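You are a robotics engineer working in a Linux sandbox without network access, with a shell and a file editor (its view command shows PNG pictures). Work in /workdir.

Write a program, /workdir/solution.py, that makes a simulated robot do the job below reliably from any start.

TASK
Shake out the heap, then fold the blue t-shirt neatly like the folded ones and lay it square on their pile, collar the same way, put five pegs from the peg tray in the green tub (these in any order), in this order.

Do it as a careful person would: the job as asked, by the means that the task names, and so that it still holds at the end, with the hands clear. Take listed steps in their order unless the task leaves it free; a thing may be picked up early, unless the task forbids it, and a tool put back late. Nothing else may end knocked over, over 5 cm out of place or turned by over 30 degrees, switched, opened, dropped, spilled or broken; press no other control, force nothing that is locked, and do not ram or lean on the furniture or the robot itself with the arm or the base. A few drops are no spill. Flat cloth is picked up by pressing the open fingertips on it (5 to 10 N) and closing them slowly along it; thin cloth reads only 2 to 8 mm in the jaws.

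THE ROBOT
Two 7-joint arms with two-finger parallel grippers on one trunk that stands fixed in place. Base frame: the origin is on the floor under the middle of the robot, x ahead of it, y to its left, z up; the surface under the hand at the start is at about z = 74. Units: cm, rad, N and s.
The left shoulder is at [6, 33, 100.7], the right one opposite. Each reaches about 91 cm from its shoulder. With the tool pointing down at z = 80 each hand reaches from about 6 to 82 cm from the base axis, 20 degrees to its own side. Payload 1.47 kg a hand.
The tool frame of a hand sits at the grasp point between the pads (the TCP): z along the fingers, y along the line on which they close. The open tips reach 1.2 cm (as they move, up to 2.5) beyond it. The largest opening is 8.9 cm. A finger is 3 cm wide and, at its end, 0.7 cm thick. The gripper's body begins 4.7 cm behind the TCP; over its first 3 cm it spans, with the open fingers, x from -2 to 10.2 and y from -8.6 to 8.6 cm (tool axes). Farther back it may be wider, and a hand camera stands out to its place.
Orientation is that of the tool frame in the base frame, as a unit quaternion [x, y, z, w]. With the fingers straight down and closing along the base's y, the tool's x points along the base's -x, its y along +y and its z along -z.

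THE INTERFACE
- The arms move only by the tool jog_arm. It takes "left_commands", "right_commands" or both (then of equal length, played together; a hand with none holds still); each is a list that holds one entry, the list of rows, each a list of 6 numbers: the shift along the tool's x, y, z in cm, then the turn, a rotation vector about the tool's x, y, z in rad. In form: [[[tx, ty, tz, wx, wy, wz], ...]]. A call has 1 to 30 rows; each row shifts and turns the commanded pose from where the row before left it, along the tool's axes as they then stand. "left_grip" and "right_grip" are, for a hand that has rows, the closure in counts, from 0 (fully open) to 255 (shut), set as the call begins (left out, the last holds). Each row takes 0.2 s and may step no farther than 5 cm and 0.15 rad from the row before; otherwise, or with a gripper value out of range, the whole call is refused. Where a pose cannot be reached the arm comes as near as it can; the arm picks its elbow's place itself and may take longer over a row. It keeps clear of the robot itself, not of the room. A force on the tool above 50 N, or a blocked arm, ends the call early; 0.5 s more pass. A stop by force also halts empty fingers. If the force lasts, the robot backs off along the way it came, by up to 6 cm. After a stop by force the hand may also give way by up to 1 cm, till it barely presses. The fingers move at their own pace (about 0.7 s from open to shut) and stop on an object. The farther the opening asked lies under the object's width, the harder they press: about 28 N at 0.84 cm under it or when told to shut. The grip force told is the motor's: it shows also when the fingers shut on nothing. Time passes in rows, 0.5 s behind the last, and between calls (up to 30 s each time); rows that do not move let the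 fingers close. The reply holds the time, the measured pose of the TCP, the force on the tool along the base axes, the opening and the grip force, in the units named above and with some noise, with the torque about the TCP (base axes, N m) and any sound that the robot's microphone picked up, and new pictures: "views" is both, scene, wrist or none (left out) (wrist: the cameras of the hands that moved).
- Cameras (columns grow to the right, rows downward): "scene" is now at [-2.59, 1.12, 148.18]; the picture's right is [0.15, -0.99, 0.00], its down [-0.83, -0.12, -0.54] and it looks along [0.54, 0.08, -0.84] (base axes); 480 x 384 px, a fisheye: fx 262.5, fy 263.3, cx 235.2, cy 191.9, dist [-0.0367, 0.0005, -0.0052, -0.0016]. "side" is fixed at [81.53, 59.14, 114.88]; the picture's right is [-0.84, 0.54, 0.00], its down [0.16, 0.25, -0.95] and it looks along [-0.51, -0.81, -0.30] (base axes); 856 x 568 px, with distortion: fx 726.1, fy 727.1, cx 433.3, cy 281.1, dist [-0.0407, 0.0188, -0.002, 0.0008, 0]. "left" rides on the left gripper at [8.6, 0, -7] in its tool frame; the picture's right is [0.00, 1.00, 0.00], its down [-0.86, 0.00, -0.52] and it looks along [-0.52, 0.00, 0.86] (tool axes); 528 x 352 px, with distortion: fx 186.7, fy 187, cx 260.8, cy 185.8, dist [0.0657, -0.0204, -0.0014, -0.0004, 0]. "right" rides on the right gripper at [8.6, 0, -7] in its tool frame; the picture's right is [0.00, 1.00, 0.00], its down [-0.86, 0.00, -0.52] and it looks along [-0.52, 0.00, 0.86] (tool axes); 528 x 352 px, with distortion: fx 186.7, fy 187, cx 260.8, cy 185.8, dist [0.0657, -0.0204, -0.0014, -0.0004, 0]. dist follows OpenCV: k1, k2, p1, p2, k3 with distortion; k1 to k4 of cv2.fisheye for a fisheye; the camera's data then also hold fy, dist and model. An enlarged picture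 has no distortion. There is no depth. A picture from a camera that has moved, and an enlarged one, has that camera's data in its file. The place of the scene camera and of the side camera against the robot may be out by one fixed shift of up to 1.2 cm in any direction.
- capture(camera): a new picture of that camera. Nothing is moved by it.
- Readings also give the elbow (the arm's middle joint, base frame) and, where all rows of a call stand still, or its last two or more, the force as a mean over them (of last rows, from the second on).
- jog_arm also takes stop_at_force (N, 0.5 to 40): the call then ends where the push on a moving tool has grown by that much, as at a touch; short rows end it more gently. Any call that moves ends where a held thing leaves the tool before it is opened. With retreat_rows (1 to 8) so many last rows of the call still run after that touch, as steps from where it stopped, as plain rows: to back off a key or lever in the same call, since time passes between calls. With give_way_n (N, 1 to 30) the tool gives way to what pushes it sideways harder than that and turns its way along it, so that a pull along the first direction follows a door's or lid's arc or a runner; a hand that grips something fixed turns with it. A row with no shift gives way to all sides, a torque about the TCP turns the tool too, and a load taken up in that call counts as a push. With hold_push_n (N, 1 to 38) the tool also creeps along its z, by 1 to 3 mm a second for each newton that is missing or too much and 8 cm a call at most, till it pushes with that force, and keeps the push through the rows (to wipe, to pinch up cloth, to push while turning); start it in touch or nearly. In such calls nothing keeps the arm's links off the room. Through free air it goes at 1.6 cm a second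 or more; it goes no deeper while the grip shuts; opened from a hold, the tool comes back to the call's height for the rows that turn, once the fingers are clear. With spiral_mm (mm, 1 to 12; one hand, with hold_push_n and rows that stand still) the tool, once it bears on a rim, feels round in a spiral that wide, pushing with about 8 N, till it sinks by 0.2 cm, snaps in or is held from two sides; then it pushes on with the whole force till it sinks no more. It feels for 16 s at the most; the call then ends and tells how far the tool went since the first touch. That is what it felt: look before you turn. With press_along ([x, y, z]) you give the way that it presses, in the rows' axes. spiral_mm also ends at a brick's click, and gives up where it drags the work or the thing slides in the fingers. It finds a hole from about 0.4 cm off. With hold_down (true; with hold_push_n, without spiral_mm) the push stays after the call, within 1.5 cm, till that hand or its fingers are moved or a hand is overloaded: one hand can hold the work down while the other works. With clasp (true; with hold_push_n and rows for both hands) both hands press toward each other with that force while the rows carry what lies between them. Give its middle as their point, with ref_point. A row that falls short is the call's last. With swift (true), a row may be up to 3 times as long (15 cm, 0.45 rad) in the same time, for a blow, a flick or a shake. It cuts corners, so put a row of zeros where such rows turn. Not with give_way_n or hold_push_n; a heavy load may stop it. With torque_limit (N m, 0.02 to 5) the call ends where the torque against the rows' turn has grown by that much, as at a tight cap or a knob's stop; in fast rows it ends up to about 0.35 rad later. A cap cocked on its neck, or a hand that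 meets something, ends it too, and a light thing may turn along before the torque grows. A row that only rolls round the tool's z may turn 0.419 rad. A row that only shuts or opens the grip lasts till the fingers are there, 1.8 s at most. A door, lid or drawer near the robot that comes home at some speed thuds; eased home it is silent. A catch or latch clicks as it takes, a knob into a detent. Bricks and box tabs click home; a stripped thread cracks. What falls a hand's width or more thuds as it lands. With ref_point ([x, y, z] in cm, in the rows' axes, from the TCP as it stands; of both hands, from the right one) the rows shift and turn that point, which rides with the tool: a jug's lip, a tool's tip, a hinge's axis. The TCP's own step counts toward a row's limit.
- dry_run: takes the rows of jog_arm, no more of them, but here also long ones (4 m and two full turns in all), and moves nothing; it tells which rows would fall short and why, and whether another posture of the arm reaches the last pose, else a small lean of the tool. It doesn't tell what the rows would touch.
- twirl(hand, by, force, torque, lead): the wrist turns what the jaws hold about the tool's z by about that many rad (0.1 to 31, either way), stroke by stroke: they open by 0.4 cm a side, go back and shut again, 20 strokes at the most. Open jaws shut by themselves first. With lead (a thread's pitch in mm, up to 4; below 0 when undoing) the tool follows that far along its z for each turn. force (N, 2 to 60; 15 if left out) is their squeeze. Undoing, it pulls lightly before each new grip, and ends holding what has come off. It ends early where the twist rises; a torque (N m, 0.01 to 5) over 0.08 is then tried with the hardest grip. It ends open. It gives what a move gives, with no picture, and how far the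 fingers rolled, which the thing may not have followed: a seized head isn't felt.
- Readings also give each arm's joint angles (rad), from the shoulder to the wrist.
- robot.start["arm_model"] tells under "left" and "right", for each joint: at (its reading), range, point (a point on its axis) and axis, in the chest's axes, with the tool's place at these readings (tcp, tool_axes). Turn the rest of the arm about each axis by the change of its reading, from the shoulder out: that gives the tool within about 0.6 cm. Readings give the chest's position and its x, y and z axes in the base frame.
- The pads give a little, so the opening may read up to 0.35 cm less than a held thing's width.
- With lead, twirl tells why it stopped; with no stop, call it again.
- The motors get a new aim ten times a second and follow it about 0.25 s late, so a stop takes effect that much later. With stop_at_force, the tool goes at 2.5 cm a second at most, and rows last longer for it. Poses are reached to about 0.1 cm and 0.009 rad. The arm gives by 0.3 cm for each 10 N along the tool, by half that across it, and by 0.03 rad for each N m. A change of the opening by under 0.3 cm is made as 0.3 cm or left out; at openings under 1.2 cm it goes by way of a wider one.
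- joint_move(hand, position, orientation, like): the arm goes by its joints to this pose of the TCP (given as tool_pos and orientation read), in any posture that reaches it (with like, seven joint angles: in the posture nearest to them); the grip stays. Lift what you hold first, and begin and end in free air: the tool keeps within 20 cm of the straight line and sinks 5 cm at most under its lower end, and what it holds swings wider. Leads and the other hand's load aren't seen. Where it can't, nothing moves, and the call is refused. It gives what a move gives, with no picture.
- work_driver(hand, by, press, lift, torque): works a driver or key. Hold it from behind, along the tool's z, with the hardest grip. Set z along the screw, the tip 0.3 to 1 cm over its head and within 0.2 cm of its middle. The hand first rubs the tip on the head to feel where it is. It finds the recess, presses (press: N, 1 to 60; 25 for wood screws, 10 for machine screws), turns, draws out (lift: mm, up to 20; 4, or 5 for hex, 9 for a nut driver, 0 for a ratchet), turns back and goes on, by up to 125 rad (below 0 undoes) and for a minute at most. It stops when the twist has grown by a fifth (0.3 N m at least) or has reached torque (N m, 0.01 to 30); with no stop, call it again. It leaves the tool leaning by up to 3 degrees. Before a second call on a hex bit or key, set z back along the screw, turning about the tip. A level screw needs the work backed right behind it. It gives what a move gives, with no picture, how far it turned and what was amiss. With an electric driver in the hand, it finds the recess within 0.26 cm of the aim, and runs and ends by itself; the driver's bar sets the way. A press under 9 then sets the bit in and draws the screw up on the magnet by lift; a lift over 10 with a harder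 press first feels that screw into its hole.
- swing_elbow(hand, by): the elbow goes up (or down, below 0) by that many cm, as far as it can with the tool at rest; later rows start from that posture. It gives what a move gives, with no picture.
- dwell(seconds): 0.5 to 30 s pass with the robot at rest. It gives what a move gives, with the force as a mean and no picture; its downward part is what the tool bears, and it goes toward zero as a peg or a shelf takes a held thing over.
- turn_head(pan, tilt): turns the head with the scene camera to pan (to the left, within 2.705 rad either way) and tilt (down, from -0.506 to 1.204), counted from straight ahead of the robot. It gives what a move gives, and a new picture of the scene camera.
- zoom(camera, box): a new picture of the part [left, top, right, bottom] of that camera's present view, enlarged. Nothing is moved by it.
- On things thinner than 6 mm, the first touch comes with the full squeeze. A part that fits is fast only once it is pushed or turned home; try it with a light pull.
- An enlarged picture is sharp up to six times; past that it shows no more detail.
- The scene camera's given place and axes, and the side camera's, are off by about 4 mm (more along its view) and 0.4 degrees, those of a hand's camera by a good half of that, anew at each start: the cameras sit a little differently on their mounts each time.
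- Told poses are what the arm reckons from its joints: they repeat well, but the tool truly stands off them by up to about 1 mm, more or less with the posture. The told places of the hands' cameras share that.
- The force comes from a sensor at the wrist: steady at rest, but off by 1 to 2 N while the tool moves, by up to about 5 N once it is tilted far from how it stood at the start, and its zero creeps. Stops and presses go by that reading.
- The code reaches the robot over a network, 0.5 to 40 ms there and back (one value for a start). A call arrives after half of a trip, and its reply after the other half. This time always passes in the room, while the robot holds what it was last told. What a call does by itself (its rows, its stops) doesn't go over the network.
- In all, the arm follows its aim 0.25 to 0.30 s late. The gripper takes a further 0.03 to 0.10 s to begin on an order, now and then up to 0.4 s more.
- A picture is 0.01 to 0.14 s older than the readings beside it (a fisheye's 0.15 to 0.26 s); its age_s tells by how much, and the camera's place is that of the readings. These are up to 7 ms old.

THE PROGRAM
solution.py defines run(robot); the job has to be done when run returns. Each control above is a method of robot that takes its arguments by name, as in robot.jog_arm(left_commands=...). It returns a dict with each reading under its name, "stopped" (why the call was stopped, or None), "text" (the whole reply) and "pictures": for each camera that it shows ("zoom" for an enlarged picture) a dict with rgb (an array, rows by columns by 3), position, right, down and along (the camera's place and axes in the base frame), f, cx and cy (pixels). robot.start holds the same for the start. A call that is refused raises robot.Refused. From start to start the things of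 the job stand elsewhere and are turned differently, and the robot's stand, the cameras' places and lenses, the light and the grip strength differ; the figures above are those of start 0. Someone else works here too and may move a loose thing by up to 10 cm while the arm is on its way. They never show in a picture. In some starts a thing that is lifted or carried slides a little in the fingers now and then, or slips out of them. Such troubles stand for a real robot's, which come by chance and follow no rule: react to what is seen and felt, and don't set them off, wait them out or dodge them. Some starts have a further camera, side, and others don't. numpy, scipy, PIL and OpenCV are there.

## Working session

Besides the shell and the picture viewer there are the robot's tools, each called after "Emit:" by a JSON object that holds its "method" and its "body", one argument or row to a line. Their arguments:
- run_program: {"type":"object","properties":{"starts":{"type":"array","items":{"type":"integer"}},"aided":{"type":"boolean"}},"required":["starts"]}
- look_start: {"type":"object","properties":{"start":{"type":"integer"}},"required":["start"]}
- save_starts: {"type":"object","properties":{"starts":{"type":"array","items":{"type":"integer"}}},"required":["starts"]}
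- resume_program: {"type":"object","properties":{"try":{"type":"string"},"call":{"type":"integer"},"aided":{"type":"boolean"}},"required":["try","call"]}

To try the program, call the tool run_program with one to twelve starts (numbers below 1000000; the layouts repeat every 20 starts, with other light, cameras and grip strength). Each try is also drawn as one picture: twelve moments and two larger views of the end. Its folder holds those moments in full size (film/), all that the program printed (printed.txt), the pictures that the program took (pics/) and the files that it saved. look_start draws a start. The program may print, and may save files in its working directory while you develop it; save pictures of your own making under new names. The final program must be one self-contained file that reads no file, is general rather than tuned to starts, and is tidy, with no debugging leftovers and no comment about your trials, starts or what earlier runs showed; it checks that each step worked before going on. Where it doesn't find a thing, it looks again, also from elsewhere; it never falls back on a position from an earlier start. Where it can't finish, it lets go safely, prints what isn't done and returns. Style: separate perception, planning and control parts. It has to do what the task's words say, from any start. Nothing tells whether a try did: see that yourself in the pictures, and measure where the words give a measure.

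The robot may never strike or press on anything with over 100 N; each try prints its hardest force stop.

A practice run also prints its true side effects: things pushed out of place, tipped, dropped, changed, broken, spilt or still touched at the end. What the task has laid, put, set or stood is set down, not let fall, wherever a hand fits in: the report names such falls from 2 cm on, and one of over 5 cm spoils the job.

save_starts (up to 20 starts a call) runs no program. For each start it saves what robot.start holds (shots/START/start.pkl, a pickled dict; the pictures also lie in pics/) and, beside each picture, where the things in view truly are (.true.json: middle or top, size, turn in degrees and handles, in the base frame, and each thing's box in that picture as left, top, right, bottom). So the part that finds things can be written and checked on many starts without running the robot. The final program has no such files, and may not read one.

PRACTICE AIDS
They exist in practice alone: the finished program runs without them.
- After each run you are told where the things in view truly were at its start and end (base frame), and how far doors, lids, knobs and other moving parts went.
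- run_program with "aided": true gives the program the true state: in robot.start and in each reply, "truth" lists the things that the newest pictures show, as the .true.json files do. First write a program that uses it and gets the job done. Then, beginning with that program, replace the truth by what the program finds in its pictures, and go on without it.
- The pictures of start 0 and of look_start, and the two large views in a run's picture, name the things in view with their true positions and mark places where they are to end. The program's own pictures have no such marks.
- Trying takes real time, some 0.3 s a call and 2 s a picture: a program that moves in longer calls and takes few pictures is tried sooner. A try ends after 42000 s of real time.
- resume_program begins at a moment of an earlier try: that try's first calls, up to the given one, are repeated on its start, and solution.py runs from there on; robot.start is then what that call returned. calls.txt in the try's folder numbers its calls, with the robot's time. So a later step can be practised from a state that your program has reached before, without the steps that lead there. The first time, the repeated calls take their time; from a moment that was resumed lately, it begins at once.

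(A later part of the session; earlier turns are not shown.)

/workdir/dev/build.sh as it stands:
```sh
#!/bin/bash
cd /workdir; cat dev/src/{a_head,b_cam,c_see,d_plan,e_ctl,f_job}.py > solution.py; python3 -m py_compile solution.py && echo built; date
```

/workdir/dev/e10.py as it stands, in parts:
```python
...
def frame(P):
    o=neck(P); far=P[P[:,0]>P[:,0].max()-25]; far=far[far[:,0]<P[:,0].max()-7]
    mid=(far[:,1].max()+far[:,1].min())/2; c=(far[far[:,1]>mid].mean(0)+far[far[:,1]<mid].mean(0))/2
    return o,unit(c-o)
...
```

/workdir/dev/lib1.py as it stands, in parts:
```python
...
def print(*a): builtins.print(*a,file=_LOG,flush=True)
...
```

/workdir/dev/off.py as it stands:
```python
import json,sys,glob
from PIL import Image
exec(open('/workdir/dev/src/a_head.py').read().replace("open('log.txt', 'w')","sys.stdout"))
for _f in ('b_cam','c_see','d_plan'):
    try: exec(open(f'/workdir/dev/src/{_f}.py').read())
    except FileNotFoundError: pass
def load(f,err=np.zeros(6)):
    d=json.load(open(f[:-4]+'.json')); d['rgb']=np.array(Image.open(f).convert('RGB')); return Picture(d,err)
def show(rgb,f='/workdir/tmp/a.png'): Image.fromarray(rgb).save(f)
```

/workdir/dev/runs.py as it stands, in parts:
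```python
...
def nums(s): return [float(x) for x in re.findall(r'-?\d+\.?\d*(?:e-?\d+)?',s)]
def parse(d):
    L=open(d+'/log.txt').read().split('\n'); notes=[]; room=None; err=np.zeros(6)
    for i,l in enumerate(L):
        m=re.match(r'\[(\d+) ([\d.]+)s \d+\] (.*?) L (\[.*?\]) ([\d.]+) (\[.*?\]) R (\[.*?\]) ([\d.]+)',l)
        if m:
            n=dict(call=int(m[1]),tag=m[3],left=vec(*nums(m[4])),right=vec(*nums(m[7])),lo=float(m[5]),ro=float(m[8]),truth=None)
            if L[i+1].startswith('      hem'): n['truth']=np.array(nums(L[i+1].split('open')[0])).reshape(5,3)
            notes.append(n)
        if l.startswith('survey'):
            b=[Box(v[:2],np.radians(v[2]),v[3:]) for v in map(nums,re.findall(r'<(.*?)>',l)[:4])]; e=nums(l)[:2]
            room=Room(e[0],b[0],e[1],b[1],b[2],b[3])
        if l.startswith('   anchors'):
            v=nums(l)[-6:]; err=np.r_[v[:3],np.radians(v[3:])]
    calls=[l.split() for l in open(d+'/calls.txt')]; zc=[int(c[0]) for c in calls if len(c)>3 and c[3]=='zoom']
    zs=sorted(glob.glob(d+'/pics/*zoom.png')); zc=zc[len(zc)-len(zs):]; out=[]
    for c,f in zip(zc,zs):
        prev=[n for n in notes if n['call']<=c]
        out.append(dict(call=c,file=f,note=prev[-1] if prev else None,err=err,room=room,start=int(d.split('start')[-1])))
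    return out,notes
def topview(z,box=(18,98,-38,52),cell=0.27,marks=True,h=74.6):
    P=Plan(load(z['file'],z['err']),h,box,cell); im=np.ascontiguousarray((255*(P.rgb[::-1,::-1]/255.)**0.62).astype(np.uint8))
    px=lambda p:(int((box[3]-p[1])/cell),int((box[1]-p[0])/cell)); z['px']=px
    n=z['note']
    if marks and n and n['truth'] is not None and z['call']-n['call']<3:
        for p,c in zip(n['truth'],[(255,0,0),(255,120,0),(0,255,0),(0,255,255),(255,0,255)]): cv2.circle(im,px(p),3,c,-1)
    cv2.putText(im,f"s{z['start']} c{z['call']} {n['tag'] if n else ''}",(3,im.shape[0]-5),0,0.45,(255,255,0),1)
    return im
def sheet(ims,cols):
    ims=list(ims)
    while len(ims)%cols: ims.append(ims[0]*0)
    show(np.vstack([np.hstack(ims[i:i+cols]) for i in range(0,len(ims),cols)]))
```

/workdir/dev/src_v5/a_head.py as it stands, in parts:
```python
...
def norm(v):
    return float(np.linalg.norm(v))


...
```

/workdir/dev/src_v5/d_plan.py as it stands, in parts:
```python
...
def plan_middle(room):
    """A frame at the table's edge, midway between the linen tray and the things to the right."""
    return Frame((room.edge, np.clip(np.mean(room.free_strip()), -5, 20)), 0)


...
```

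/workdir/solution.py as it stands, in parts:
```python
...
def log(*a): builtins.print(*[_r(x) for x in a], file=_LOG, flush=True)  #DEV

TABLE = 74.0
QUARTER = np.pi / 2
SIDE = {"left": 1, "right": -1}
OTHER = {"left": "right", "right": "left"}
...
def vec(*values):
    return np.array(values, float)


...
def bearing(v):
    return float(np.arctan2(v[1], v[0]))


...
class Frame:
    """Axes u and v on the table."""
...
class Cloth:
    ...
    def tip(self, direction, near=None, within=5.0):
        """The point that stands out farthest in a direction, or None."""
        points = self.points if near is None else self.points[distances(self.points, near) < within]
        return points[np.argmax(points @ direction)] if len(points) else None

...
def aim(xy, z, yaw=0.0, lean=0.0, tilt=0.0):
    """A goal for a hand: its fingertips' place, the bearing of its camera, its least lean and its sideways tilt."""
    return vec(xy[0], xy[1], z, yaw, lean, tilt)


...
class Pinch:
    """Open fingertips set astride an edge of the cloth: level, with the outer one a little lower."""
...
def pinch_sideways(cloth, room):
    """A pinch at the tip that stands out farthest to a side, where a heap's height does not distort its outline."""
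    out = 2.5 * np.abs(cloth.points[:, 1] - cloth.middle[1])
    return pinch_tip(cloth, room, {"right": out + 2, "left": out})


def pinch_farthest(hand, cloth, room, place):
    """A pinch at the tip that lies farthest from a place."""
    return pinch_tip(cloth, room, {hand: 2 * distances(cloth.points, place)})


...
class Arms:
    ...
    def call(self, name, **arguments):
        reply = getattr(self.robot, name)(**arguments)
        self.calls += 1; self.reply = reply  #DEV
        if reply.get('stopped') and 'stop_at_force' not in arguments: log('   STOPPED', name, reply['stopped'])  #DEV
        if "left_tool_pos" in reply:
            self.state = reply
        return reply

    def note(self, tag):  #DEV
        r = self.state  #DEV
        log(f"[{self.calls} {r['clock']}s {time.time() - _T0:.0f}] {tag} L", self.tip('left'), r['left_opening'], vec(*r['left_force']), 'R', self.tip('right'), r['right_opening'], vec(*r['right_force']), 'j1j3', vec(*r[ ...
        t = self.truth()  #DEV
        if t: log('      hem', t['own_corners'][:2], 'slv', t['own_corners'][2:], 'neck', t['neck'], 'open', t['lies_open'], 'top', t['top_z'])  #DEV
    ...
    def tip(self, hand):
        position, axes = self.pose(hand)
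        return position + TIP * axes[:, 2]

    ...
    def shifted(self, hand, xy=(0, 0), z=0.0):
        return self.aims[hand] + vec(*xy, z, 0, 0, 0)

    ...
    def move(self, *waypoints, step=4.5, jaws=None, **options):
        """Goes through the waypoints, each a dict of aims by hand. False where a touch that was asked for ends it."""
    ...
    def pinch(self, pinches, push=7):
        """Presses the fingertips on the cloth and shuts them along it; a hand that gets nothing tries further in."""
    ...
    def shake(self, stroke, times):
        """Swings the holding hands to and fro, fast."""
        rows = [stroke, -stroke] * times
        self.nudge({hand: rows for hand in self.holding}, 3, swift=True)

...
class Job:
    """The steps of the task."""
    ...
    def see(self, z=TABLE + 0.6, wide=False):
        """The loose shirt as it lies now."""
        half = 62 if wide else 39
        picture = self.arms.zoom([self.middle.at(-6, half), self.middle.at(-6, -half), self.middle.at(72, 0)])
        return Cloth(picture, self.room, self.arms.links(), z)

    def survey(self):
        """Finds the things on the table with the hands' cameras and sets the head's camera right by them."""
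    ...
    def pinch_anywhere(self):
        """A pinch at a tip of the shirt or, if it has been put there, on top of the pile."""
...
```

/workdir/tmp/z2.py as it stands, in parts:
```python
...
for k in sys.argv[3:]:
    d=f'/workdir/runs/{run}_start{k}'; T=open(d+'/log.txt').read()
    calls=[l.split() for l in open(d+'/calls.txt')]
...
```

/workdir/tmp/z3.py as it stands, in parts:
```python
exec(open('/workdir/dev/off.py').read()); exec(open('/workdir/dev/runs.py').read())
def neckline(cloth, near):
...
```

```bash
cd /workdir; cat > tmp/ov.py <<'EOF'

def run(robot):
    job = Job(robot); arms = job.arms
    try:
        job.survey(); room = job.room
        h = int(abs(robot.start['right_tool_pos'][0]) * 100); k0 = h % 5
        lefty = int(abs(robot.start['right_tool_pos'][1]) * 100) % 4 == 0
        if lefty:
            cloth = job.see(wide=True); p = pinch_sideways(cloth, room)
            first = Pinch('left', p.point, p.outward, yaw=bearing(p.outward) + QUARTER, opening=5.4)
            VAR = [0, -1.0, 1.0, 0, -2.0]; k0 = 0
        else:
            first = job.pinch_anywhere(); VAR = [3.1, 2.2, -1.7, 1.3, None]
        log('LEFTY', lefty)
        arms.pinch([first]); hand = first.hand; side = SIDE[hand]; mid = job.middle
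        start = Frame((room.edge, min(mid.origin[1], 5) if hand == "left" else mid.origin[1]), 0)
        for k in range(5):
            v = (k + k0) % 5; yaw = VAR[v]
            at = lambda frame, u, v, z: {hand: aim(frame.at(u, side * v), TABLE + z, yaw or 0)}
            arms.move({hand: arms.shifted(hand, z=10 * (k == 0))}, at(mid, 22, 4, 50), at(mid, 19, 4, 78))
            arms.shake(vec(0, 0, 11), 3 if k == 0 else 2)
            arms.note('hang')
            with suppress(robot.Refused): arms.call('capture', camera='side')
            if yaw is None:
                y0 = min(mid.origin[1] + 14, 22); e = room.edge
                arms.move({hand: aim((e + 11, y0), TABLE + 75)}, {hand: aim((e + 28, y0 - 16), TABLE + 50)}, {hand: aim((e + 42, y0 - 32), TABLE + 33)},
                          {hand: aim((e + 47, y0 - 43), TABLE + 25)}, step=4)
            else:
                arms.move(at(start, 10, 1, 77), at(mid, 29, 7, 50), at(mid, 48, 11, 33), at(mid, 55, 13, 20), step=4)
            arms.note('trailed'); log('TRAIL', v)
            try: p = pinch_farthest(OTHER[hand], job.see(), room, arms.tip(hand)[:2]); log('   would pinch', p.point)
            except Trouble: log('   would pinch', vec(0, 0))
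    except Exception:
        import traceback; log(traceback.format_exc())
    arms.note('end')
EOF
bash dev/build.sh; cat tmp/ov.py >> solution.py; python3 -c "import ast;ast.parse(open('solution.py').read())"
```

```text
built
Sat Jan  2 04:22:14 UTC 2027
```

Emit:
{"method": "run_program", "body": {
  "starts": [0,4,6,7,8,9,14,17,24,27,28,37],
  "aided": true
}}

```text
start 0: the program ran to its end; ended at 115 s after 54 calls; force stops 0; side effects: ts shirt is still touched; picture: runs/037_start0/film.png
truly, at the start (base frame, cm): blue t-shirt middle [56.3, 10.1, 78.4], its own corners (two of the hem, then the upper outer ends) [[65.8, 11.0, 74.5], [55.3, 8.3, 74.2], [64.3, 22.8, 75.1], [63.3, 4.2, 74.1]], the middle of its top edge [45.4, 13.3, 74.5], 12% lying open; peg middle [40.6, -37.0, 75.3], turned -94.0 degrees; tub top [56.5, -30.6, 74.4], turned -90.0 degrees; peg middle [40.5, -25.0, 75.3], turned -84.0 degrees; peg middle [42.2, -33.0, 75.3], turned -86.0 degrees; peg middle [41.3, -29.0, 75.3], turned -93.0 degrees; peg middle [41.4, -41.0, 75.3], turned -87.0 degrees; peg tray middle [41.4, -33.0, 74.6], turned -89.0 degrees; green tub middle [56.5, -30.6, 77.0], turned -90.0 degrees
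truly, at the end (base frame, cm): blue t-shirt middle [53.4, 1.7, 79.0], its own corners (two of the hem, then the upper outer ends) [[32.3, 12.4, 74.2], [52.2, 7.0, 74.2], [74.6, -21.0, 100.3], [43.3, 23.9, 74.1]], the middle of its top edge [63.9, -1.5, 74.2], 28% lying open; peg middle [40.6, -37.0, 75.3], turned -94.0 degrees; tub top [56.5, -30.6, 74.4], turned -90.0 degrees; peg middle [40.5, -25.0, 75.3], turned -84.0 degrees; peg middle [42.2, -33.0, 75.3], turned -86.0 degrees; peg middle [41.3, -29.0, 75.3], turned -93.0 degrees; peg middle [41.4, -41.0, 75.3], turned -87.0 degrees; folded t-shirt middle [49.2, 58.9, 77.4], turned -93.0 degrees; green tub middle [56.5, -30.6, 77.0], turned -90.0 degrees; folded t-shirt middle [50.5, 58.7, 75.4], turned -94.0 degrees; linen tray middle [49.6, 59.0, 74.6], turned -93.0 degrees; laundry basket middle [81.8, -42.0, 78.0], turned -97.0 degrees; peg tray middle [41.4, -33.0, 74.6], turned -89.0 degrees

start 4: the program ran to its end; ended at 115 s after 55 calls; force stops 0; side effects: ts shirt is still touched; picture: runs/037_start4/film.png
truly, at the start (base frame, cm): blue t-shirt middle [56.3, 15.2, 78.4], its own corners (two of the hem, then the upper outer ends) [[65.8, 16.1, 74.5], [55.3, 13.3, 74.2], [64.3, 27.8, 75.1], [63.3, 9.2, 74.1]], the middle of its top edge [45.4, 18.3, 74.5], 12% lying open; peg middle [40.8, -26.9, 75.3], turned -85.0 degrees; tub top [57.5, -28.2, 74.4], turned -84.0 degrees; peg middle [39.9, -22.9, 75.3], turned -92.0 degrees; peg middle [40.3, -34.9, 75.3], turned -86.0 degrees; peg middle [39.3, -31.0, 75.3], turned -93.0 degrees; peg middle [39.0, -19.0, 75.3], turned -83.0 degrees; peg tray middle [40.0, -26.9, 74.6], turned -88.0 degrees; green tub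 middle [57.5, -28.2, 77.0], turned -84.0 degrees
truly, at the end (base frame, cm): blue t-shirt middle [65.6, 4.8, 78.0], its own corners (two of the hem, then the upper outer ends) [[41.9, 8.7, 74.2], [60.7, 1.6, 74.1], [81.5, 2.2, 93.2], [46.5, 16.1, 74.1]], the middle of its top edge [76.4, 5.5, 74.3], 25% lying open; peg middle [40.8, -26.9, 75.3], turned -85.0 degrees; tub top [57.5, -28.2, 74.4], turned -84.0 degrees; peg middle [39.9, -22.9, 75.3], turned -92.0 degrees; peg middle [40.3, -34.9, 75.3], turned -86.0 degrees; peg middle [39.3, -31.0, 75.3], turned -93.0 degrees; peg middle [39.0, -19.0, 75.3], turned -83.0 degrees; folded t-shirt middle [48.8, 62.4, 77.4], turned -87.0 degrees; folded t-shirt middle [50.0, 62.9, 75.4], turned -88.0 degrees; linen tray middle [49.2, 62.5, 74.6], turned -87.0 degrees; green tub middle [57.5, -28.2, 77.0], turned -84.0 degrees

start 6: the program ran to its end; ended at 118 s after 55 calls; force stops 0; side effects: ts shirt is still touched; picture: runs/037_start6/film.png
truly, at the start (base frame, cm): blue t-shirt middle [51.3, 5.2, 78.4], its own corners (two of the hem, then the upper outer ends) [[60.8, 6.1, 74.5], [50.3, 3.3, 74.2], [59.3, 17.8, 75.1], [58.3, -0.8, 74.1]], the middle of its top edge [40.4, 8.3, 74.5], 12% lying open; peg middle [33.0, -31.1, 75.3], turned 81.0 degrees; tub top [52.6, -37.7, 74.4], turned -86.0 degrees; peg middle [32.9, -39.2, 75.3], turned 83.0 degrees; peg middle [33.0, -35.1, 75.3], turned 74.0 degrees; peg middle [35.4, -23.4, 75.3], turned 80.0 degrees; peg middle [35.4, -27.5, 75.3], turned 73.0 degrees; peg tray middle [33.8, -31.2, 74.6], turned 78.0 degrees; green tub middle [52.6, -37.7, 77.0], turned -86.0 degrees
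truly, at the end (base frame, cm): blue t-shirt middle [54.3, 13.9, 77.8], its own corners (two of the hem, then the upper outer ends) [[38.7, 7.1, 74.1], [44.3, 7.0, 77.2], [77.5, 23.7, 95.2], [33.0, 1.1, 75.2]], the middle of its top edge [56.5, 25.2, 74.6], 22% lying open; peg middle [33.0, -31.1, 75.3], turned 81.0 degrees; tub top [52.6, -37.7, 74.4], turned -86.0 degrees; peg middle [32.9, -39.2, 75.3], turned 83.0 degrees; peg middle [33.0, -35.1, 75.3], turned 74.0 degrees; peg middle [35.4, -23.4, 75.3], turned 80.0 degrees; peg middle [35.4, -27.5, 75.3], turned 73.0 degrees; green tub middle [52.6, -37.7, 77.0], turned -86.0 degrees; peg tray middle [33.8, -31.2, 74.6], turned 78.0 degrees

start 7: the program ran to its end; ended at 116 s after 56 calls; force stops 0; side effects: ts shirt is still touched; picture: runs/037_start7/film.png
truly, at the start (base frame, cm): blue t-shirt middle [51.3, 5.2, 78.4], its own corners (two of the hem, then the upper outer ends) [[60.8, 6.1, 74.5], [50.3, 3.3, 74.2], [59.3, 17.8, 75.1], [58.3, -0.8, 74.1]], the middle of its top edge [40.4, 8.3, 74.5], 12% lying open; peg middle [32.7, -45.8, 75.3], turned -84.0 degrees; tub top [49.8, -33.6, 74.4], turned -105.0 degrees; peg middle [31.6, -41.8, 75.3], turned -91.0 degrees; peg middle [30.9, -29.9, 75.3], turned -81.0 degrees; peg middle [33.0, -37.7, 75.3], turned -83.0 degrees; peg middle [31.9, -33.8, 75.3], turned -90.0 degrees; green tub middle [49.8, -33.6, 77.0], turned -105.0 degrees; peg tray middle [32.2, -37.8, 74.6], turned -86.0 degrees; laundry basket middle [77.0, -50.5, 78.0], turned -92.0 degrees
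truly, at the end (base frame, cm): blue t-shirt middle [56.6, 1.7, 77.7], its own corners (two of the hem, then the upper outer ends) [[21.4, 9.6, 74.2], [51.5, 6.4, 74.5], [76.2, -9.5, 95.8], [42.0, 7.1, 74.1]], the middle of its top edge [67.8, -8.4, 74.2], 28% lying open; peg middle [32.7, -45.8, 75.3], turned -84.0 degrees; tub top [49.8, -33.6, 74.4], turned -105.0 degrees; peg middle [31.6, -41.8, 75.3], turned -91.0 degrees; peg middle [30.9, -29.9, 75.3], turned -81.0 degrees; peg middle [33.0, -37.7, 75.3], turned -83.0 degrees; peg middle [31.9, -33.8, 75.3], turned -90.0 degrees; folded t-shirt middle [50.9, 52.7, 77.4], turned -88.0 degrees; folded t-shirt middle [52.1, 53.1, 75.4], turned -88.0 degrees; linen tray middle [51.4, 52.7, 74.6], turned -88.0 degrees; green tub middle [49.8, -33.6, 77.0], turned -105.0 degrees

start 8: the program ran to its end; ended at 117 s after 55 calls; force stops 0; side effects: ts shirt is still touched; picture: runs/037_start8/film.png
truly, at the start (base frame, cm): blue t-shirt middle [56.3, 10.2, 78.4], its own corners (two of the hem, then the upper outer ends) [[65.8, 11.1, 74.5], [55.3, 8.3, 74.2], [64.3, 22.8, 75.1], [63.3, 4.2, 74.1]], the middle of its top edge [45.4, 13.3, 74.5], 12% lying open; peg middle [41.1, -33.0, 75.3], turned -88.0 degrees; tub top [59.4, -32.5, 74.4], turned -83.0 degrees; peg middle [40.4, -29.0, 75.3], turned -95.0 degrees; peg middle [39.7, -25.0, 75.3], turned -86.0 degrees; peg middle [40.2, -41.0, 75.3], turned -89.0 degrees; peg middle [39.5, -37.0, 75.3], turned -96.0 degrees; peg tray middle [40.3, -33.0, 74.6], turned -91.0 degrees; green tub middle [59.4, -32.5, 77.0], turned -83.0 degrees
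truly, at the end (base frame, cm): blue t-shirt middle [63.6, -1.0, 77.9], its own corners (two of the hem, then the upper outer ends) [[38.8, -0.3, 74.2], [56.3, 7.0, 75.8], [81.7, -3.6, 93.5], [40.7, 9.6, 75.7]], the middle of its top edge [73.7, -0.9, 74.1], 23% lying open; peg middle [41.1, -33.0, 75.3], turned -88.0 degrees; tub top [59.4, -32.5, 74.4], turned -83.0 degrees; peg middle [40.4, -29.0, 75.3], turned -95.0 degrees; peg middle [39.7, -25.0, 75.3], turned -86.0 degrees; peg middle [40.2, -41.0, 75.3], turned -89.0 degrees; peg middle [39.5, -37.0, 75.3], turned -96.0 degrees; folded t-shirt middle [49.1, 58.8, 77.4], turned -94.0 degrees; folded t-shirt middle [50.4, 58.5, 75.4], turned -95.0 degrees; linen tray middle [49.6, 58.9, 74.6], turned -94.0 degrees; green tub middle [59.4, -32.5, 77.0], turned -83.0 degrees

start 9: the program ran to its end; ended at 111 s after 54 calls; force stops 0; side effects: ts shirt is still touched; picture: runs/037_start9/film.png
truly, at the start (base frame, cm): blue t-shirt middle [56.3, 15.2, 78.4], its own corners (two of the hem, then the upper outer ends) [[65.8, 16.1, 74.5], [55.3, 13.3, 74.2], [64.3, 27.8, 75.1], [63.3, 9.2, 74.1]], the middle of its top edge [45.4, 18.3, 74.5], 12% lying open; peg middle [39.9, -36.3, 75.3], turned -76.0 degrees; tub top [56.7, -28.6, 74.4], turned -89.0 degrees; peg middle [39.0, -28.3, 75.3], turned -75.0 degrees; peg middle [37.4, -24.6, 75.3], turned -82.0 degrees; peg middle [38.2, -32.6, 75.3], turned -83.0 degrees; peg middle [35.8, -20.8, 75.3], turned -73.0 degrees; peg tray middle [38.2, -28.5, 74.6], turned -78.0 degrees; green tub middle [56.7, -28.6, 77.0], turned -89.0 degrees
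truly, at the end (base frame, cm): blue t-shirt middle [62.4, 8.3, 78.3], its own corners (two of the hem, then the upper outer ends) [[28.0, 13.9, 74.2], [48.4, 3.6, 75.2], [82.5, 0.4, 93.8], [54.1, 11.4, 74.1]], the middle of its top edge [63.4, 1.9, 77.5], 25% lying open; peg middle [39.9, -36.3, 75.3], turned -76.0 degrees; tub top [56.7, -28.6, 74.4], turned -89.0 degrees; peg middle [39.0, -28.3, 75.3], turned -75.0 degrees; peg middle [37.4, -24.6, 75.3], turned -82.0 degrees; peg middle [38.2, -32.6, 75.3], turned -83.0 degrees; peg middle [35.8, -20.8, 75.3], turned -73.0 degrees; folded t-shirt middle [50.4, 63.0, 77.4], turned -96.0 degrees; folded t-shirt middle [51.7, 62.4, 75.4], turned -97.0 degrees; linen tray middle [50.9, 63.0, 74.6], turned -96.0 degrees; laundry basket middle [83.1, -36.8, 78.0], turned -105.0 degrees; green tub middle [56.7, -28.6, 77.0], turned -89.0 degrees

start 14: the program ran to its end; ended at 119 s after 55 calls; force stops 0; side effects: ts shirt is still touched; picture: runs/037_start14/film.png
truly, at the start (base frame, cm): blue t-shirt middle [56.3, 15.2, 78.4], its own corners (two of the hem, then the upper outer ends) [[65.8, 16.1, 74.5], [55.3, 13.3, 74.2], [64.3, 27.8, 75.1], [63.3, 9.2, 74.1]], the middle of its top edge [45.4, 18.3, 74.5], 12% lying open; peg middle [35.3, -25.1, 75.3], turned -98.0 degrees; tub top [53.9, -26.2, 74.4], turned -70.0 degrees; peg middle [36.4, -17.1, 75.3], turned -97.0 degrees; peg middle [37.0, -21.1, 75.3], turned -90.0 degrees; peg middle [35.8, -13.1, 75.3], turned -88.0 degrees; peg middle [35.9, -29.1, 75.3], turned -91.0 degrees; peg tray middle [36.2, -21.1, 74.6], turned -93.0 degrees; green tub middle [53.9, -26.2, 77.0], turned -70.0 degrees
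truly, at the end (base frame, cm): blue t-shirt middle [62.4, 8.5, 78.4], its own corners (two of the hem, then the upper outer ends) [[43.3, 10.0, 74.1], [58.4, 4.4, 74.1], [81.8, 4.4, 93.3], [43.2, 18.4, 74.1]], the middle of its top edge [74.7, 11.0, 74.9], 23% lying open; peg middle [35.3, -25.1, 75.3], turned -98.0 degrees; tub top [53.9, -26.2, 74.4], turned -70.0 degrees; peg middle [36.4, -17.1, 75.3], turned -97.0 degrees; peg middle [37.0, -21.1, 75.3], turned -90.0 degrees; peg middle [35.8, -13.1, 75.3], turned -88.0 degrees; peg middle [35.9, -29.1, 75.3], turned -91.0 degrees; folded t-shirt middle [59.3, 63.2, 77.4], turned -94.0 degrees; folded t-shirt middle [60.6, 62.8, 75.4], turned -94.0 degrees; linen tray middle [59.8, 63.2, 74.6], turned -94.0 degrees; green tub middle [53.9, -26.2, 77.0], turned -70.0 degrees; laundry basket middle [84.1, -36.5, 78.0], turned -71.0 degrees

start 17: the program ran to its end; ended at 117 s after 54 calls; force stops 0; side effects: ts shirt is still touched; picture: runs/037_start17/film.png
truly, at the start (base frame, cm): blue t-shirt middle [51.3, 15.1, 78.4], its own corners (two of the hem, then the upper outer ends) [[60.8, 16.0, 74.5], [50.3, 13.3, 74.2], [59.3, 27.8, 75.1], [58.3, 9.2, 74.1]], the middle of its top edge [40.4, 18.3, 74.5], 12% lying open; peg middle [34.7, -27.2, 75.3], turned -81.0 degrees; tub top [54.0, -22.9, 74.4], turned -84.0 degrees; peg middle [32.3, -19.4, 75.3], turned -79.0 degrees; peg middle [34.7, -35.2, 75.3], turned -82.0 degrees; peg middle [33.5, -31.3, 75.3], turned -89.0 degrees; peg middle [33.5, -23.3, 75.3], turned -88.0 degrees; green tub middle [54.0, -22.9, 77.0], turned -84.0 degrees; peg tray middle [33.9, -27.3, 74.6], turned -84.0 degrees
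truly, at the end (base frame, cm): blue t-shirt middle [49.5, 2.1, 79.2], its own corners (two of the hem, then the upper outer ends) [[33.2, 14.1, 74.1], [45.1, 6.2, 74.2], [69.7, -20.9, 99.0], [39.7, 18.1, 74.1]], the middle of its top edge [57.8, -6.0, 74.2], 28% lying open; peg middle [34.7, -27.2, 75.3], turned -81.0 degrees; tub top [54.0, -22.9, 74.4], turned -84.0 degrees; peg middle [32.3, -19.4, 75.3], turned -79.0 degrees; peg middle [34.7, -35.2, 75.3], turned -82.0 degrees; peg middle [33.5, -31.3, 75.3], turned -89.0 degrees; peg middle [33.5, -23.3, 75.3], turned -88.0 degrees; green tub middle [54.0, -22.9, 77.0], turned -84.0 degrees; laundry basket middle [79.7, -36.4, 78.0], turned -83.0 degrees; folded t-shirt middle [50.0, 62.4, 77.4], turned -93.0 degrees; folded t-shirt middle [51.3, 62.1, 75.4], turned -94.0 degrees; linen tray middle [50.4, 62.4, 74.6], turned -93.0 degrees; peg tray middle [33.9, -27.3, 74.6], turned -84.0 degrees

start 24: the program ran to its end; ended at 120 s after 55 calls; force stops 0; side effects: ts shirt is still touched; picture: runs/037_start24/film.png
truly, at the start (base frame, cm): blue t-shirt middle [56.3, 15.1, 78.4], its own corners (two of the hem, then the upper outer ends) [[65.8, 16.0, 74.5], [55.3, 13.3, 74.2], [64.3, 27.8, 75.1], [63.3, 9.2, 74.1]], the middle of its top edge [45.4, 18.3, 74.5], 12% lying open; peg middle [40.8, -26.9, 75.3], turned -85.0 degrees; tub top [57.5, -28.2, 74.4], turned -84.0 degrees; peg middle [39.9, -23.0, 75.3], turned -92.0 degrees; peg middle [40.2, -35.0, 75.3], turned -86.0 degrees; peg middle [39.3, -31.0, 75.3], turned -93.0 degrees; peg middle [39.0, -19.0, 75.3], turned -83.0 degrees; peg tray middle [40.0, -27.0, 74.6], turned -88.0 degrees; green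 tub middle [57.5, -28.2, 77.0], turned -84.0 degrees
truly, at the end (base frame, cm): blue t-shirt middle [54.7, 2.1, 79.0], its own corners (two of the hem, then the upper outer ends) [[36.3, 12.3, 74.2], [52.3, 10.4, 74.9], [75.4, -20.9, 98.7], [45.2, 22.9, 74.1]], the middle of its top edge [63.6, -5.8, 74.2], 28% lying open; peg middle [40.8, -26.9, 75.3], turned -85.0 degrees; tub top [57.5, -28.2, 74.4], turned -84.0 degrees; peg middle [39.9, -23.0, 75.3], turned -92.0 degrees; peg middle [40.2, -35.0, 75.3], turned -86.0 degrees; peg middle [39.3, -31.0, 75.3], turned -93.0 degrees; peg middle [39.0, -19.0, 75.3], turned -83.0 degrees; green tub middle [57.5, -28.2, 77.0], turned -84.0 degrees; folded t-shirt middle [48.8, 62.4, 77.4], turned -87.0 degrees; folded t-shirt middle [50.0, 62.9, 75.4], turned -88.0 degrees; laundry basket middle [85.9, -40.5, 78.0], turned -90.0 degrees; linen tray middle [49.3, 62.4, 74.6], turned -87.0 degrees; peg tray middle [40.0, -27.0, 74.6], turned -88.0 degrees

start 27: the program ran to its end; ended at 120 s after 57 calls; force stops 0; side effects: ts shirt is still touched; picture: runs/037_start27/film.png
truly, at the start (base frame, cm): blue t-shirt middle [51.3, 5.2, 78.4], its own corners (two of the hem, then the upper outer ends) [[60.8, 6.1, 74.5], [50.3, 3.3, 74.2], [59.3, 17.8, 75.1], [58.3, -0.8, 74.1]], the middle of its top edge [40.4, 8.3, 74.5], 12% lying open; peg middle [32.7, -45.8, 75.3], turned -84.0 degrees; tub top [49.8, -33.6, 74.4], turned -105.0 degrees; peg middle [31.6, -41.8, 75.3], turned -91.0 degrees; peg middle [30.9, -29.9, 75.3], turned -81.0 degrees; peg middle [33.0, -37.7, 75.3], turned -83.0 degrees; peg middle [31.9, -33.8, 75.3], turned -90.0 degrees; green tub middle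 [49.8, -33.6, 77.0], turned -105.0 degrees; peg tray middle [32.2, -37.8, 74.6], turned -86.0 degrees
truly, at the end (base frame, cm): blue t-shirt middle [58.6, -3.1, 78.7], its own corners (two of the hem, then the upper outer ends) [[39.2, 2.3, 74.2], [51.7, 5.6, 74.8], [75.6, -7.6, 95.7], [36.5, -6.8, 74.3]], the middle of its top edge [63.8, 0.5, 76.4], 19% lying open; peg middle [32.7, -45.8, 75.3], turned -84.0 degrees; tub top [49.8, -33.6, 74.4], turned -105.0 degrees; peg middle [31.6, -41.8, 75.3], turned -91.0 degrees; peg middle [30.9, -29.9, 75.3], turned -81.0 degrees; peg middle [33.0, -37.7, 75.3], turned -83.0 degrees; peg middle [31.9, -33.8, 75.3], turned -90.0 degrees; folded t-shirt middle [50.9, 52.7, 77.4], turned -88.0 degrees; folded t-shirt middle [52.1, 53.1, 75.4], turned -88.0 degrees; linen tray middle [51.4, 52.7, 74.6], turned -88.0 degrees; green tub middle [49.8, -33.6, 77.0], turned -105.0 degrees

start 28: the program ran to its end; ended at 113 s after 55 calls; force stops 0; side effects: ts shirt is still touched; picture: runs/037_start28/film.png
truly, at the start (base frame, cm): blue t-shirt middle [56.3, 10.2, 78.4], its own corners (two of the hem, then the upper outer ends) [[65.8, 11.1, 74.5], [55.3, 8.3, 74.2], [64.3, 22.8, 75.1], [63.3, 4.2, 74.1]], the middle of its top edge [45.4, 13.3, 74.5], 12% lying open; peg middle [41.1, -33.0, 75.3], turned -88.0 degrees; tub top [59.4, -32.5, 74.4], turned -83.0 degrees; peg middle [40.4, -29.0, 75.3], turned -95.0 degrees; peg middle [39.7, -25.0, 75.3], turned -86.0 degrees; peg middle [40.2, -41.0, 75.3], turned -89.0 degrees; peg middle [39.5, -37.0, 75.3], turned -96.0 degrees; peg tray middle [40.3, -33.0, 74.6], turned -91.0 degrees
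truly, at the end (base frame, cm): blue t-shirt middle [55.2, 3.0, 78.9], its own corners (two of the hem, then the upper outer ends) [[37.6, 13.7, 74.6], [52.4, 9.7, 74.2], [75.3, -20.6, 99.1], [45.4, 21.0, 74.4]], the middle of its top edge [63.0, -2.2, 74.2], 28% lying open; peg middle [41.1, -33.0, 75.3], turned -88.0 degrees; tub top [59.4, -32.5, 74.4], turned -83.0 degrees; peg middle [40.4, -29.0, 75.3], turned -95.0 degrees; peg middle [39.7, -25.0, 75.3], turned -86.0 degrees; peg middle [40.2, -41.0, 75.3], turned -89.0 degrees; peg middle [39.5, -37.0, 75.3], turned -96.0 degrees; folded t-shirt middle [49.1, 58.8, 77.4], turned -94.0 degrees; green tub middle [59.4, -32.5, 77.0], turned -83.0 degrees; folded t-shirt middle [50.4, 58.5, 75.4], turned -95.0 degrees; linen tray middle [49.6, 58.9, 74.6], turned -94.0 degrees; laundry basket middle [84.9, -45.1, 78.0], turned -90.0 degrees; peg tray middle [40.3, -33.0, 74.6], turned -91.0 degrees

start 37: the program ran to its end; ended at 111 s after 54 calls; force stops 0; side effects: ts shirt is still touched; picture: runs/037_start37/film.png
truly, at the start (base frame, cm): blue t-shirt middle [51.3, 15.2, 78.4], its own corners (two of the hem, then the upper outer ends) [[60.8, 16.1, 74.5], [50.3, 13.3, 74.2], [59.3, 27.8, 75.1], [58.3, 9.2, 74.1]], the middle of its top edge [40.4, 18.3, 74.5], 12% lying open; peg middle [34.7, -27.2, 75.3], turned -81.0 degrees; tub top [54.0, -22.9, 74.4], turned -84.0 degrees; peg middle [32.3, -19.4, 75.3], turned -79.0 degrees; peg middle [34.7, -35.2, 75.3], turned -82.0 degrees; peg middle [33.5, -31.3, 75.3], turned -89.0 degrees; peg middle [33.5, -23.3, 75.3], turned -88.0 degrees; green tub middle [54.0, -22.9, 77.0], turned -84.0 degrees; peg tray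 middle [33.9, -27.2, 74.6], turned -84.0 degrees; laundry basket middle [79.7, -36.4, 78.0], turned -83.0 degrees
truly, at the end (base frame, cm): blue t-shirt middle [55.9, 8.3, 78.0], its own corners (two of the hem, then the upper outer ends) [[19.5, 18.9, 73.4], [45.9, 5.7, 74.2], [77.3, 1.5, 92.9], [48.5, 12.5, 74.1]], the middle of its top edge [67.1, -1.7, 74.2], 28% lying open; peg middle [34.7, -27.2, 75.3], turned -81.0 degrees; tub top [54.0, -22.9, 74.4], turned -84.0 degrees; peg middle [32.3, -19.4, 75.3], turned -79.0 degrees; peg middle [34.7, -35.2, 75.3], turned -82.0 degrees; peg middle [33.5, -31.3, 75.3], turned -89.0 degrees; peg middle [33.5, -23.3, 75.3], turned -88.0 degrees; folded t-shirt middle [49.9, 62.4, 77.4], turned -93.0 degrees; folded t-shirt middle [51.2, 62.1, 75.4], turned -94.0 degrees; linen tray middle [50.4, 62.4, 74.6], turned -93.0 degrees; green tub middle [54.0, -22.9, 77.0], turned -84.0 degrees; laundry basket middle [79.7, -36.4, 78.0], turned -83.0 degrees
```

```bash
cd /workdir; cat > tmp/z4.py <<'EOF'
exec(open('/workdir/dev/off.py').read()); exec(open('/workdir/dev/runs.py').read())
ims=[]; run=sys.argv[1]
for k in sys.argv[2:]:
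    d=f'/workdir/runs/{run}_start{k}'; zs,notes=parse(d); T=open(d+'/log.txt').read()
    var=[int(x) for x in re.findall(r'TRAIL (\d)',T)]; pts=[vec(*nums(x)) for x in re.findall(r'would pinch (.*)',T)]
    c=[z for z in zs if z['note'] and z['note']['tag']=='trailed' and z['call']-z['note']['call']<2]
    row=[np.zeros((200,180,3),np.uint8)]*5; s=['']*5
    for n,(z,v,p) in enumerate(zip(c,var,pts)):
        y=plan_middle(z['room']).origin[1]; e=z['room'].edge
        im=topview(z,box=(e-5,e+41,y-18,y+23),cell=0.2); cv2.circle(im,z['px'](p),7,(255,255,0),1); cv2.putText(im,f'V{v} #{n}',(3,14),0,0.5,(255,0,0),1)
        row[v]=cv2.resize(im,(180,200)); t=z['note']['truth']; s[v]=f' V{v}#{n}: R {norm(t[0][:2]-p):4.1f} C {norm(t[3][:2]-p):4.1f} u {t[0][0]-e:4.1f};'
    ims+=row; print(f'{k:>2}','L' if 'LEFTY True' in T else 'R',''.join(s), T.count('SHORT'))
sheet(ims,10)
EOF
python3 tmp/z4.py 037 0 4 6 7 8 9 14 17 24 27 28 37
```

```text
 0 R  V0#0: R  7.0 C 14.8 u 15.6; V1#1: R  3.9 C 14.6 u 13.3; V2#2: R  3.9 C 22.7 u  0.8; V3#3: R  2.0 C 16.9 u  7.6; 0
 4 R  V1#0: R  7.8 C 10.9 u 16.7; V2#1: R  2.7 C 24.6 u  3.2; V3#2: R 13.6 C  0.8 u 15.2; V4#3: R  1.3 C 12.6 u  7.1; 0
 6 L  V0#0: R  2.6 C 21.4 u  4.2; V1#1: R  2.2 C 20.3 u  4.9; V2#2: R  1.9 C 15.2 u  9.5; V3#3: R  2.3 C 12.5 u 13.3; 0
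 7 R  V0#2: R  2.0 C 10.4 u 16.0; V1#3: R 11.3 C  2.6 u 18.3; V3#0: R  9.2 C  0.9 u 17.5; V4#1: R  9.9 C  0.9 u  9.0; 0
 8 R  V1#0: R  2.8 C 14.1 u  6.0; V2#1: R  2.3 C 20.2 u  2.5; V3#2: R  4.5 C  9.4 u -1.2; V4#3: R  7.9 C  1.3 u  5.8; 0
 9 R  V0#2: R  7.7 C  2.1 u 23.7; V1#3: R  4.6 C  2.2 u 17.3; V3#0: R  5.6 C  1.6 u 14.2; V4#1: R  5.4 C  0.9 u 12.3; 0
14 R  V1#0: R  5.8 C  1.1 u 17.5; V2#1: R  2.7 C 23.7 u  1.8; V3#2: R  5.0 C 13.4 u 13.3; V4#3: R 12.5 C  0.6 u 10.2; 0
17 R  V0#0: R  2.9 C  7.2 u 15.8; V1#1: R  3.6 C 17.1 u 11.7; V2#2: R  4.4 C 26.8 u -1.1; V3#3: R 10.3 C 10.9 u 14.0; 0
24 R  V0#0: R  7.6 C  1.5 u 20.9; V1#1: R  2.8 C 12.8 u 10.8; V2#2: R  2.3 C 24.6 u  4.6; V3#3: R  3.6 C 16.3 u 11.2; 0
27 R  V1#0: R  6.2 C  1.8 u 17.5; V2#1: R  1.7 C 16.9 u  7.7; V3#2: R  6.7 C  2.2 u 12.1; V4#3: R 12.2 C  0.5 u  4.9; 0
28 R  V0#0: R  3.0 C  1.7 u 18.6; V1#1: R  5.1 C 14.8 u 13.2; V2#2: R  3.3 C 23.7 u  2.2; V3#3: R  8.3 C 11.2 u 11.4; 0
37 R  V0#2: R  3.6 C  8.9 u 19.1; V1#3: R  3.5 C 14.3 u 13.4; V3#0: R  4.7 C 11.9 u 14.3; V4#1: R  6.2 C 11.7 u  7.2; 0
```

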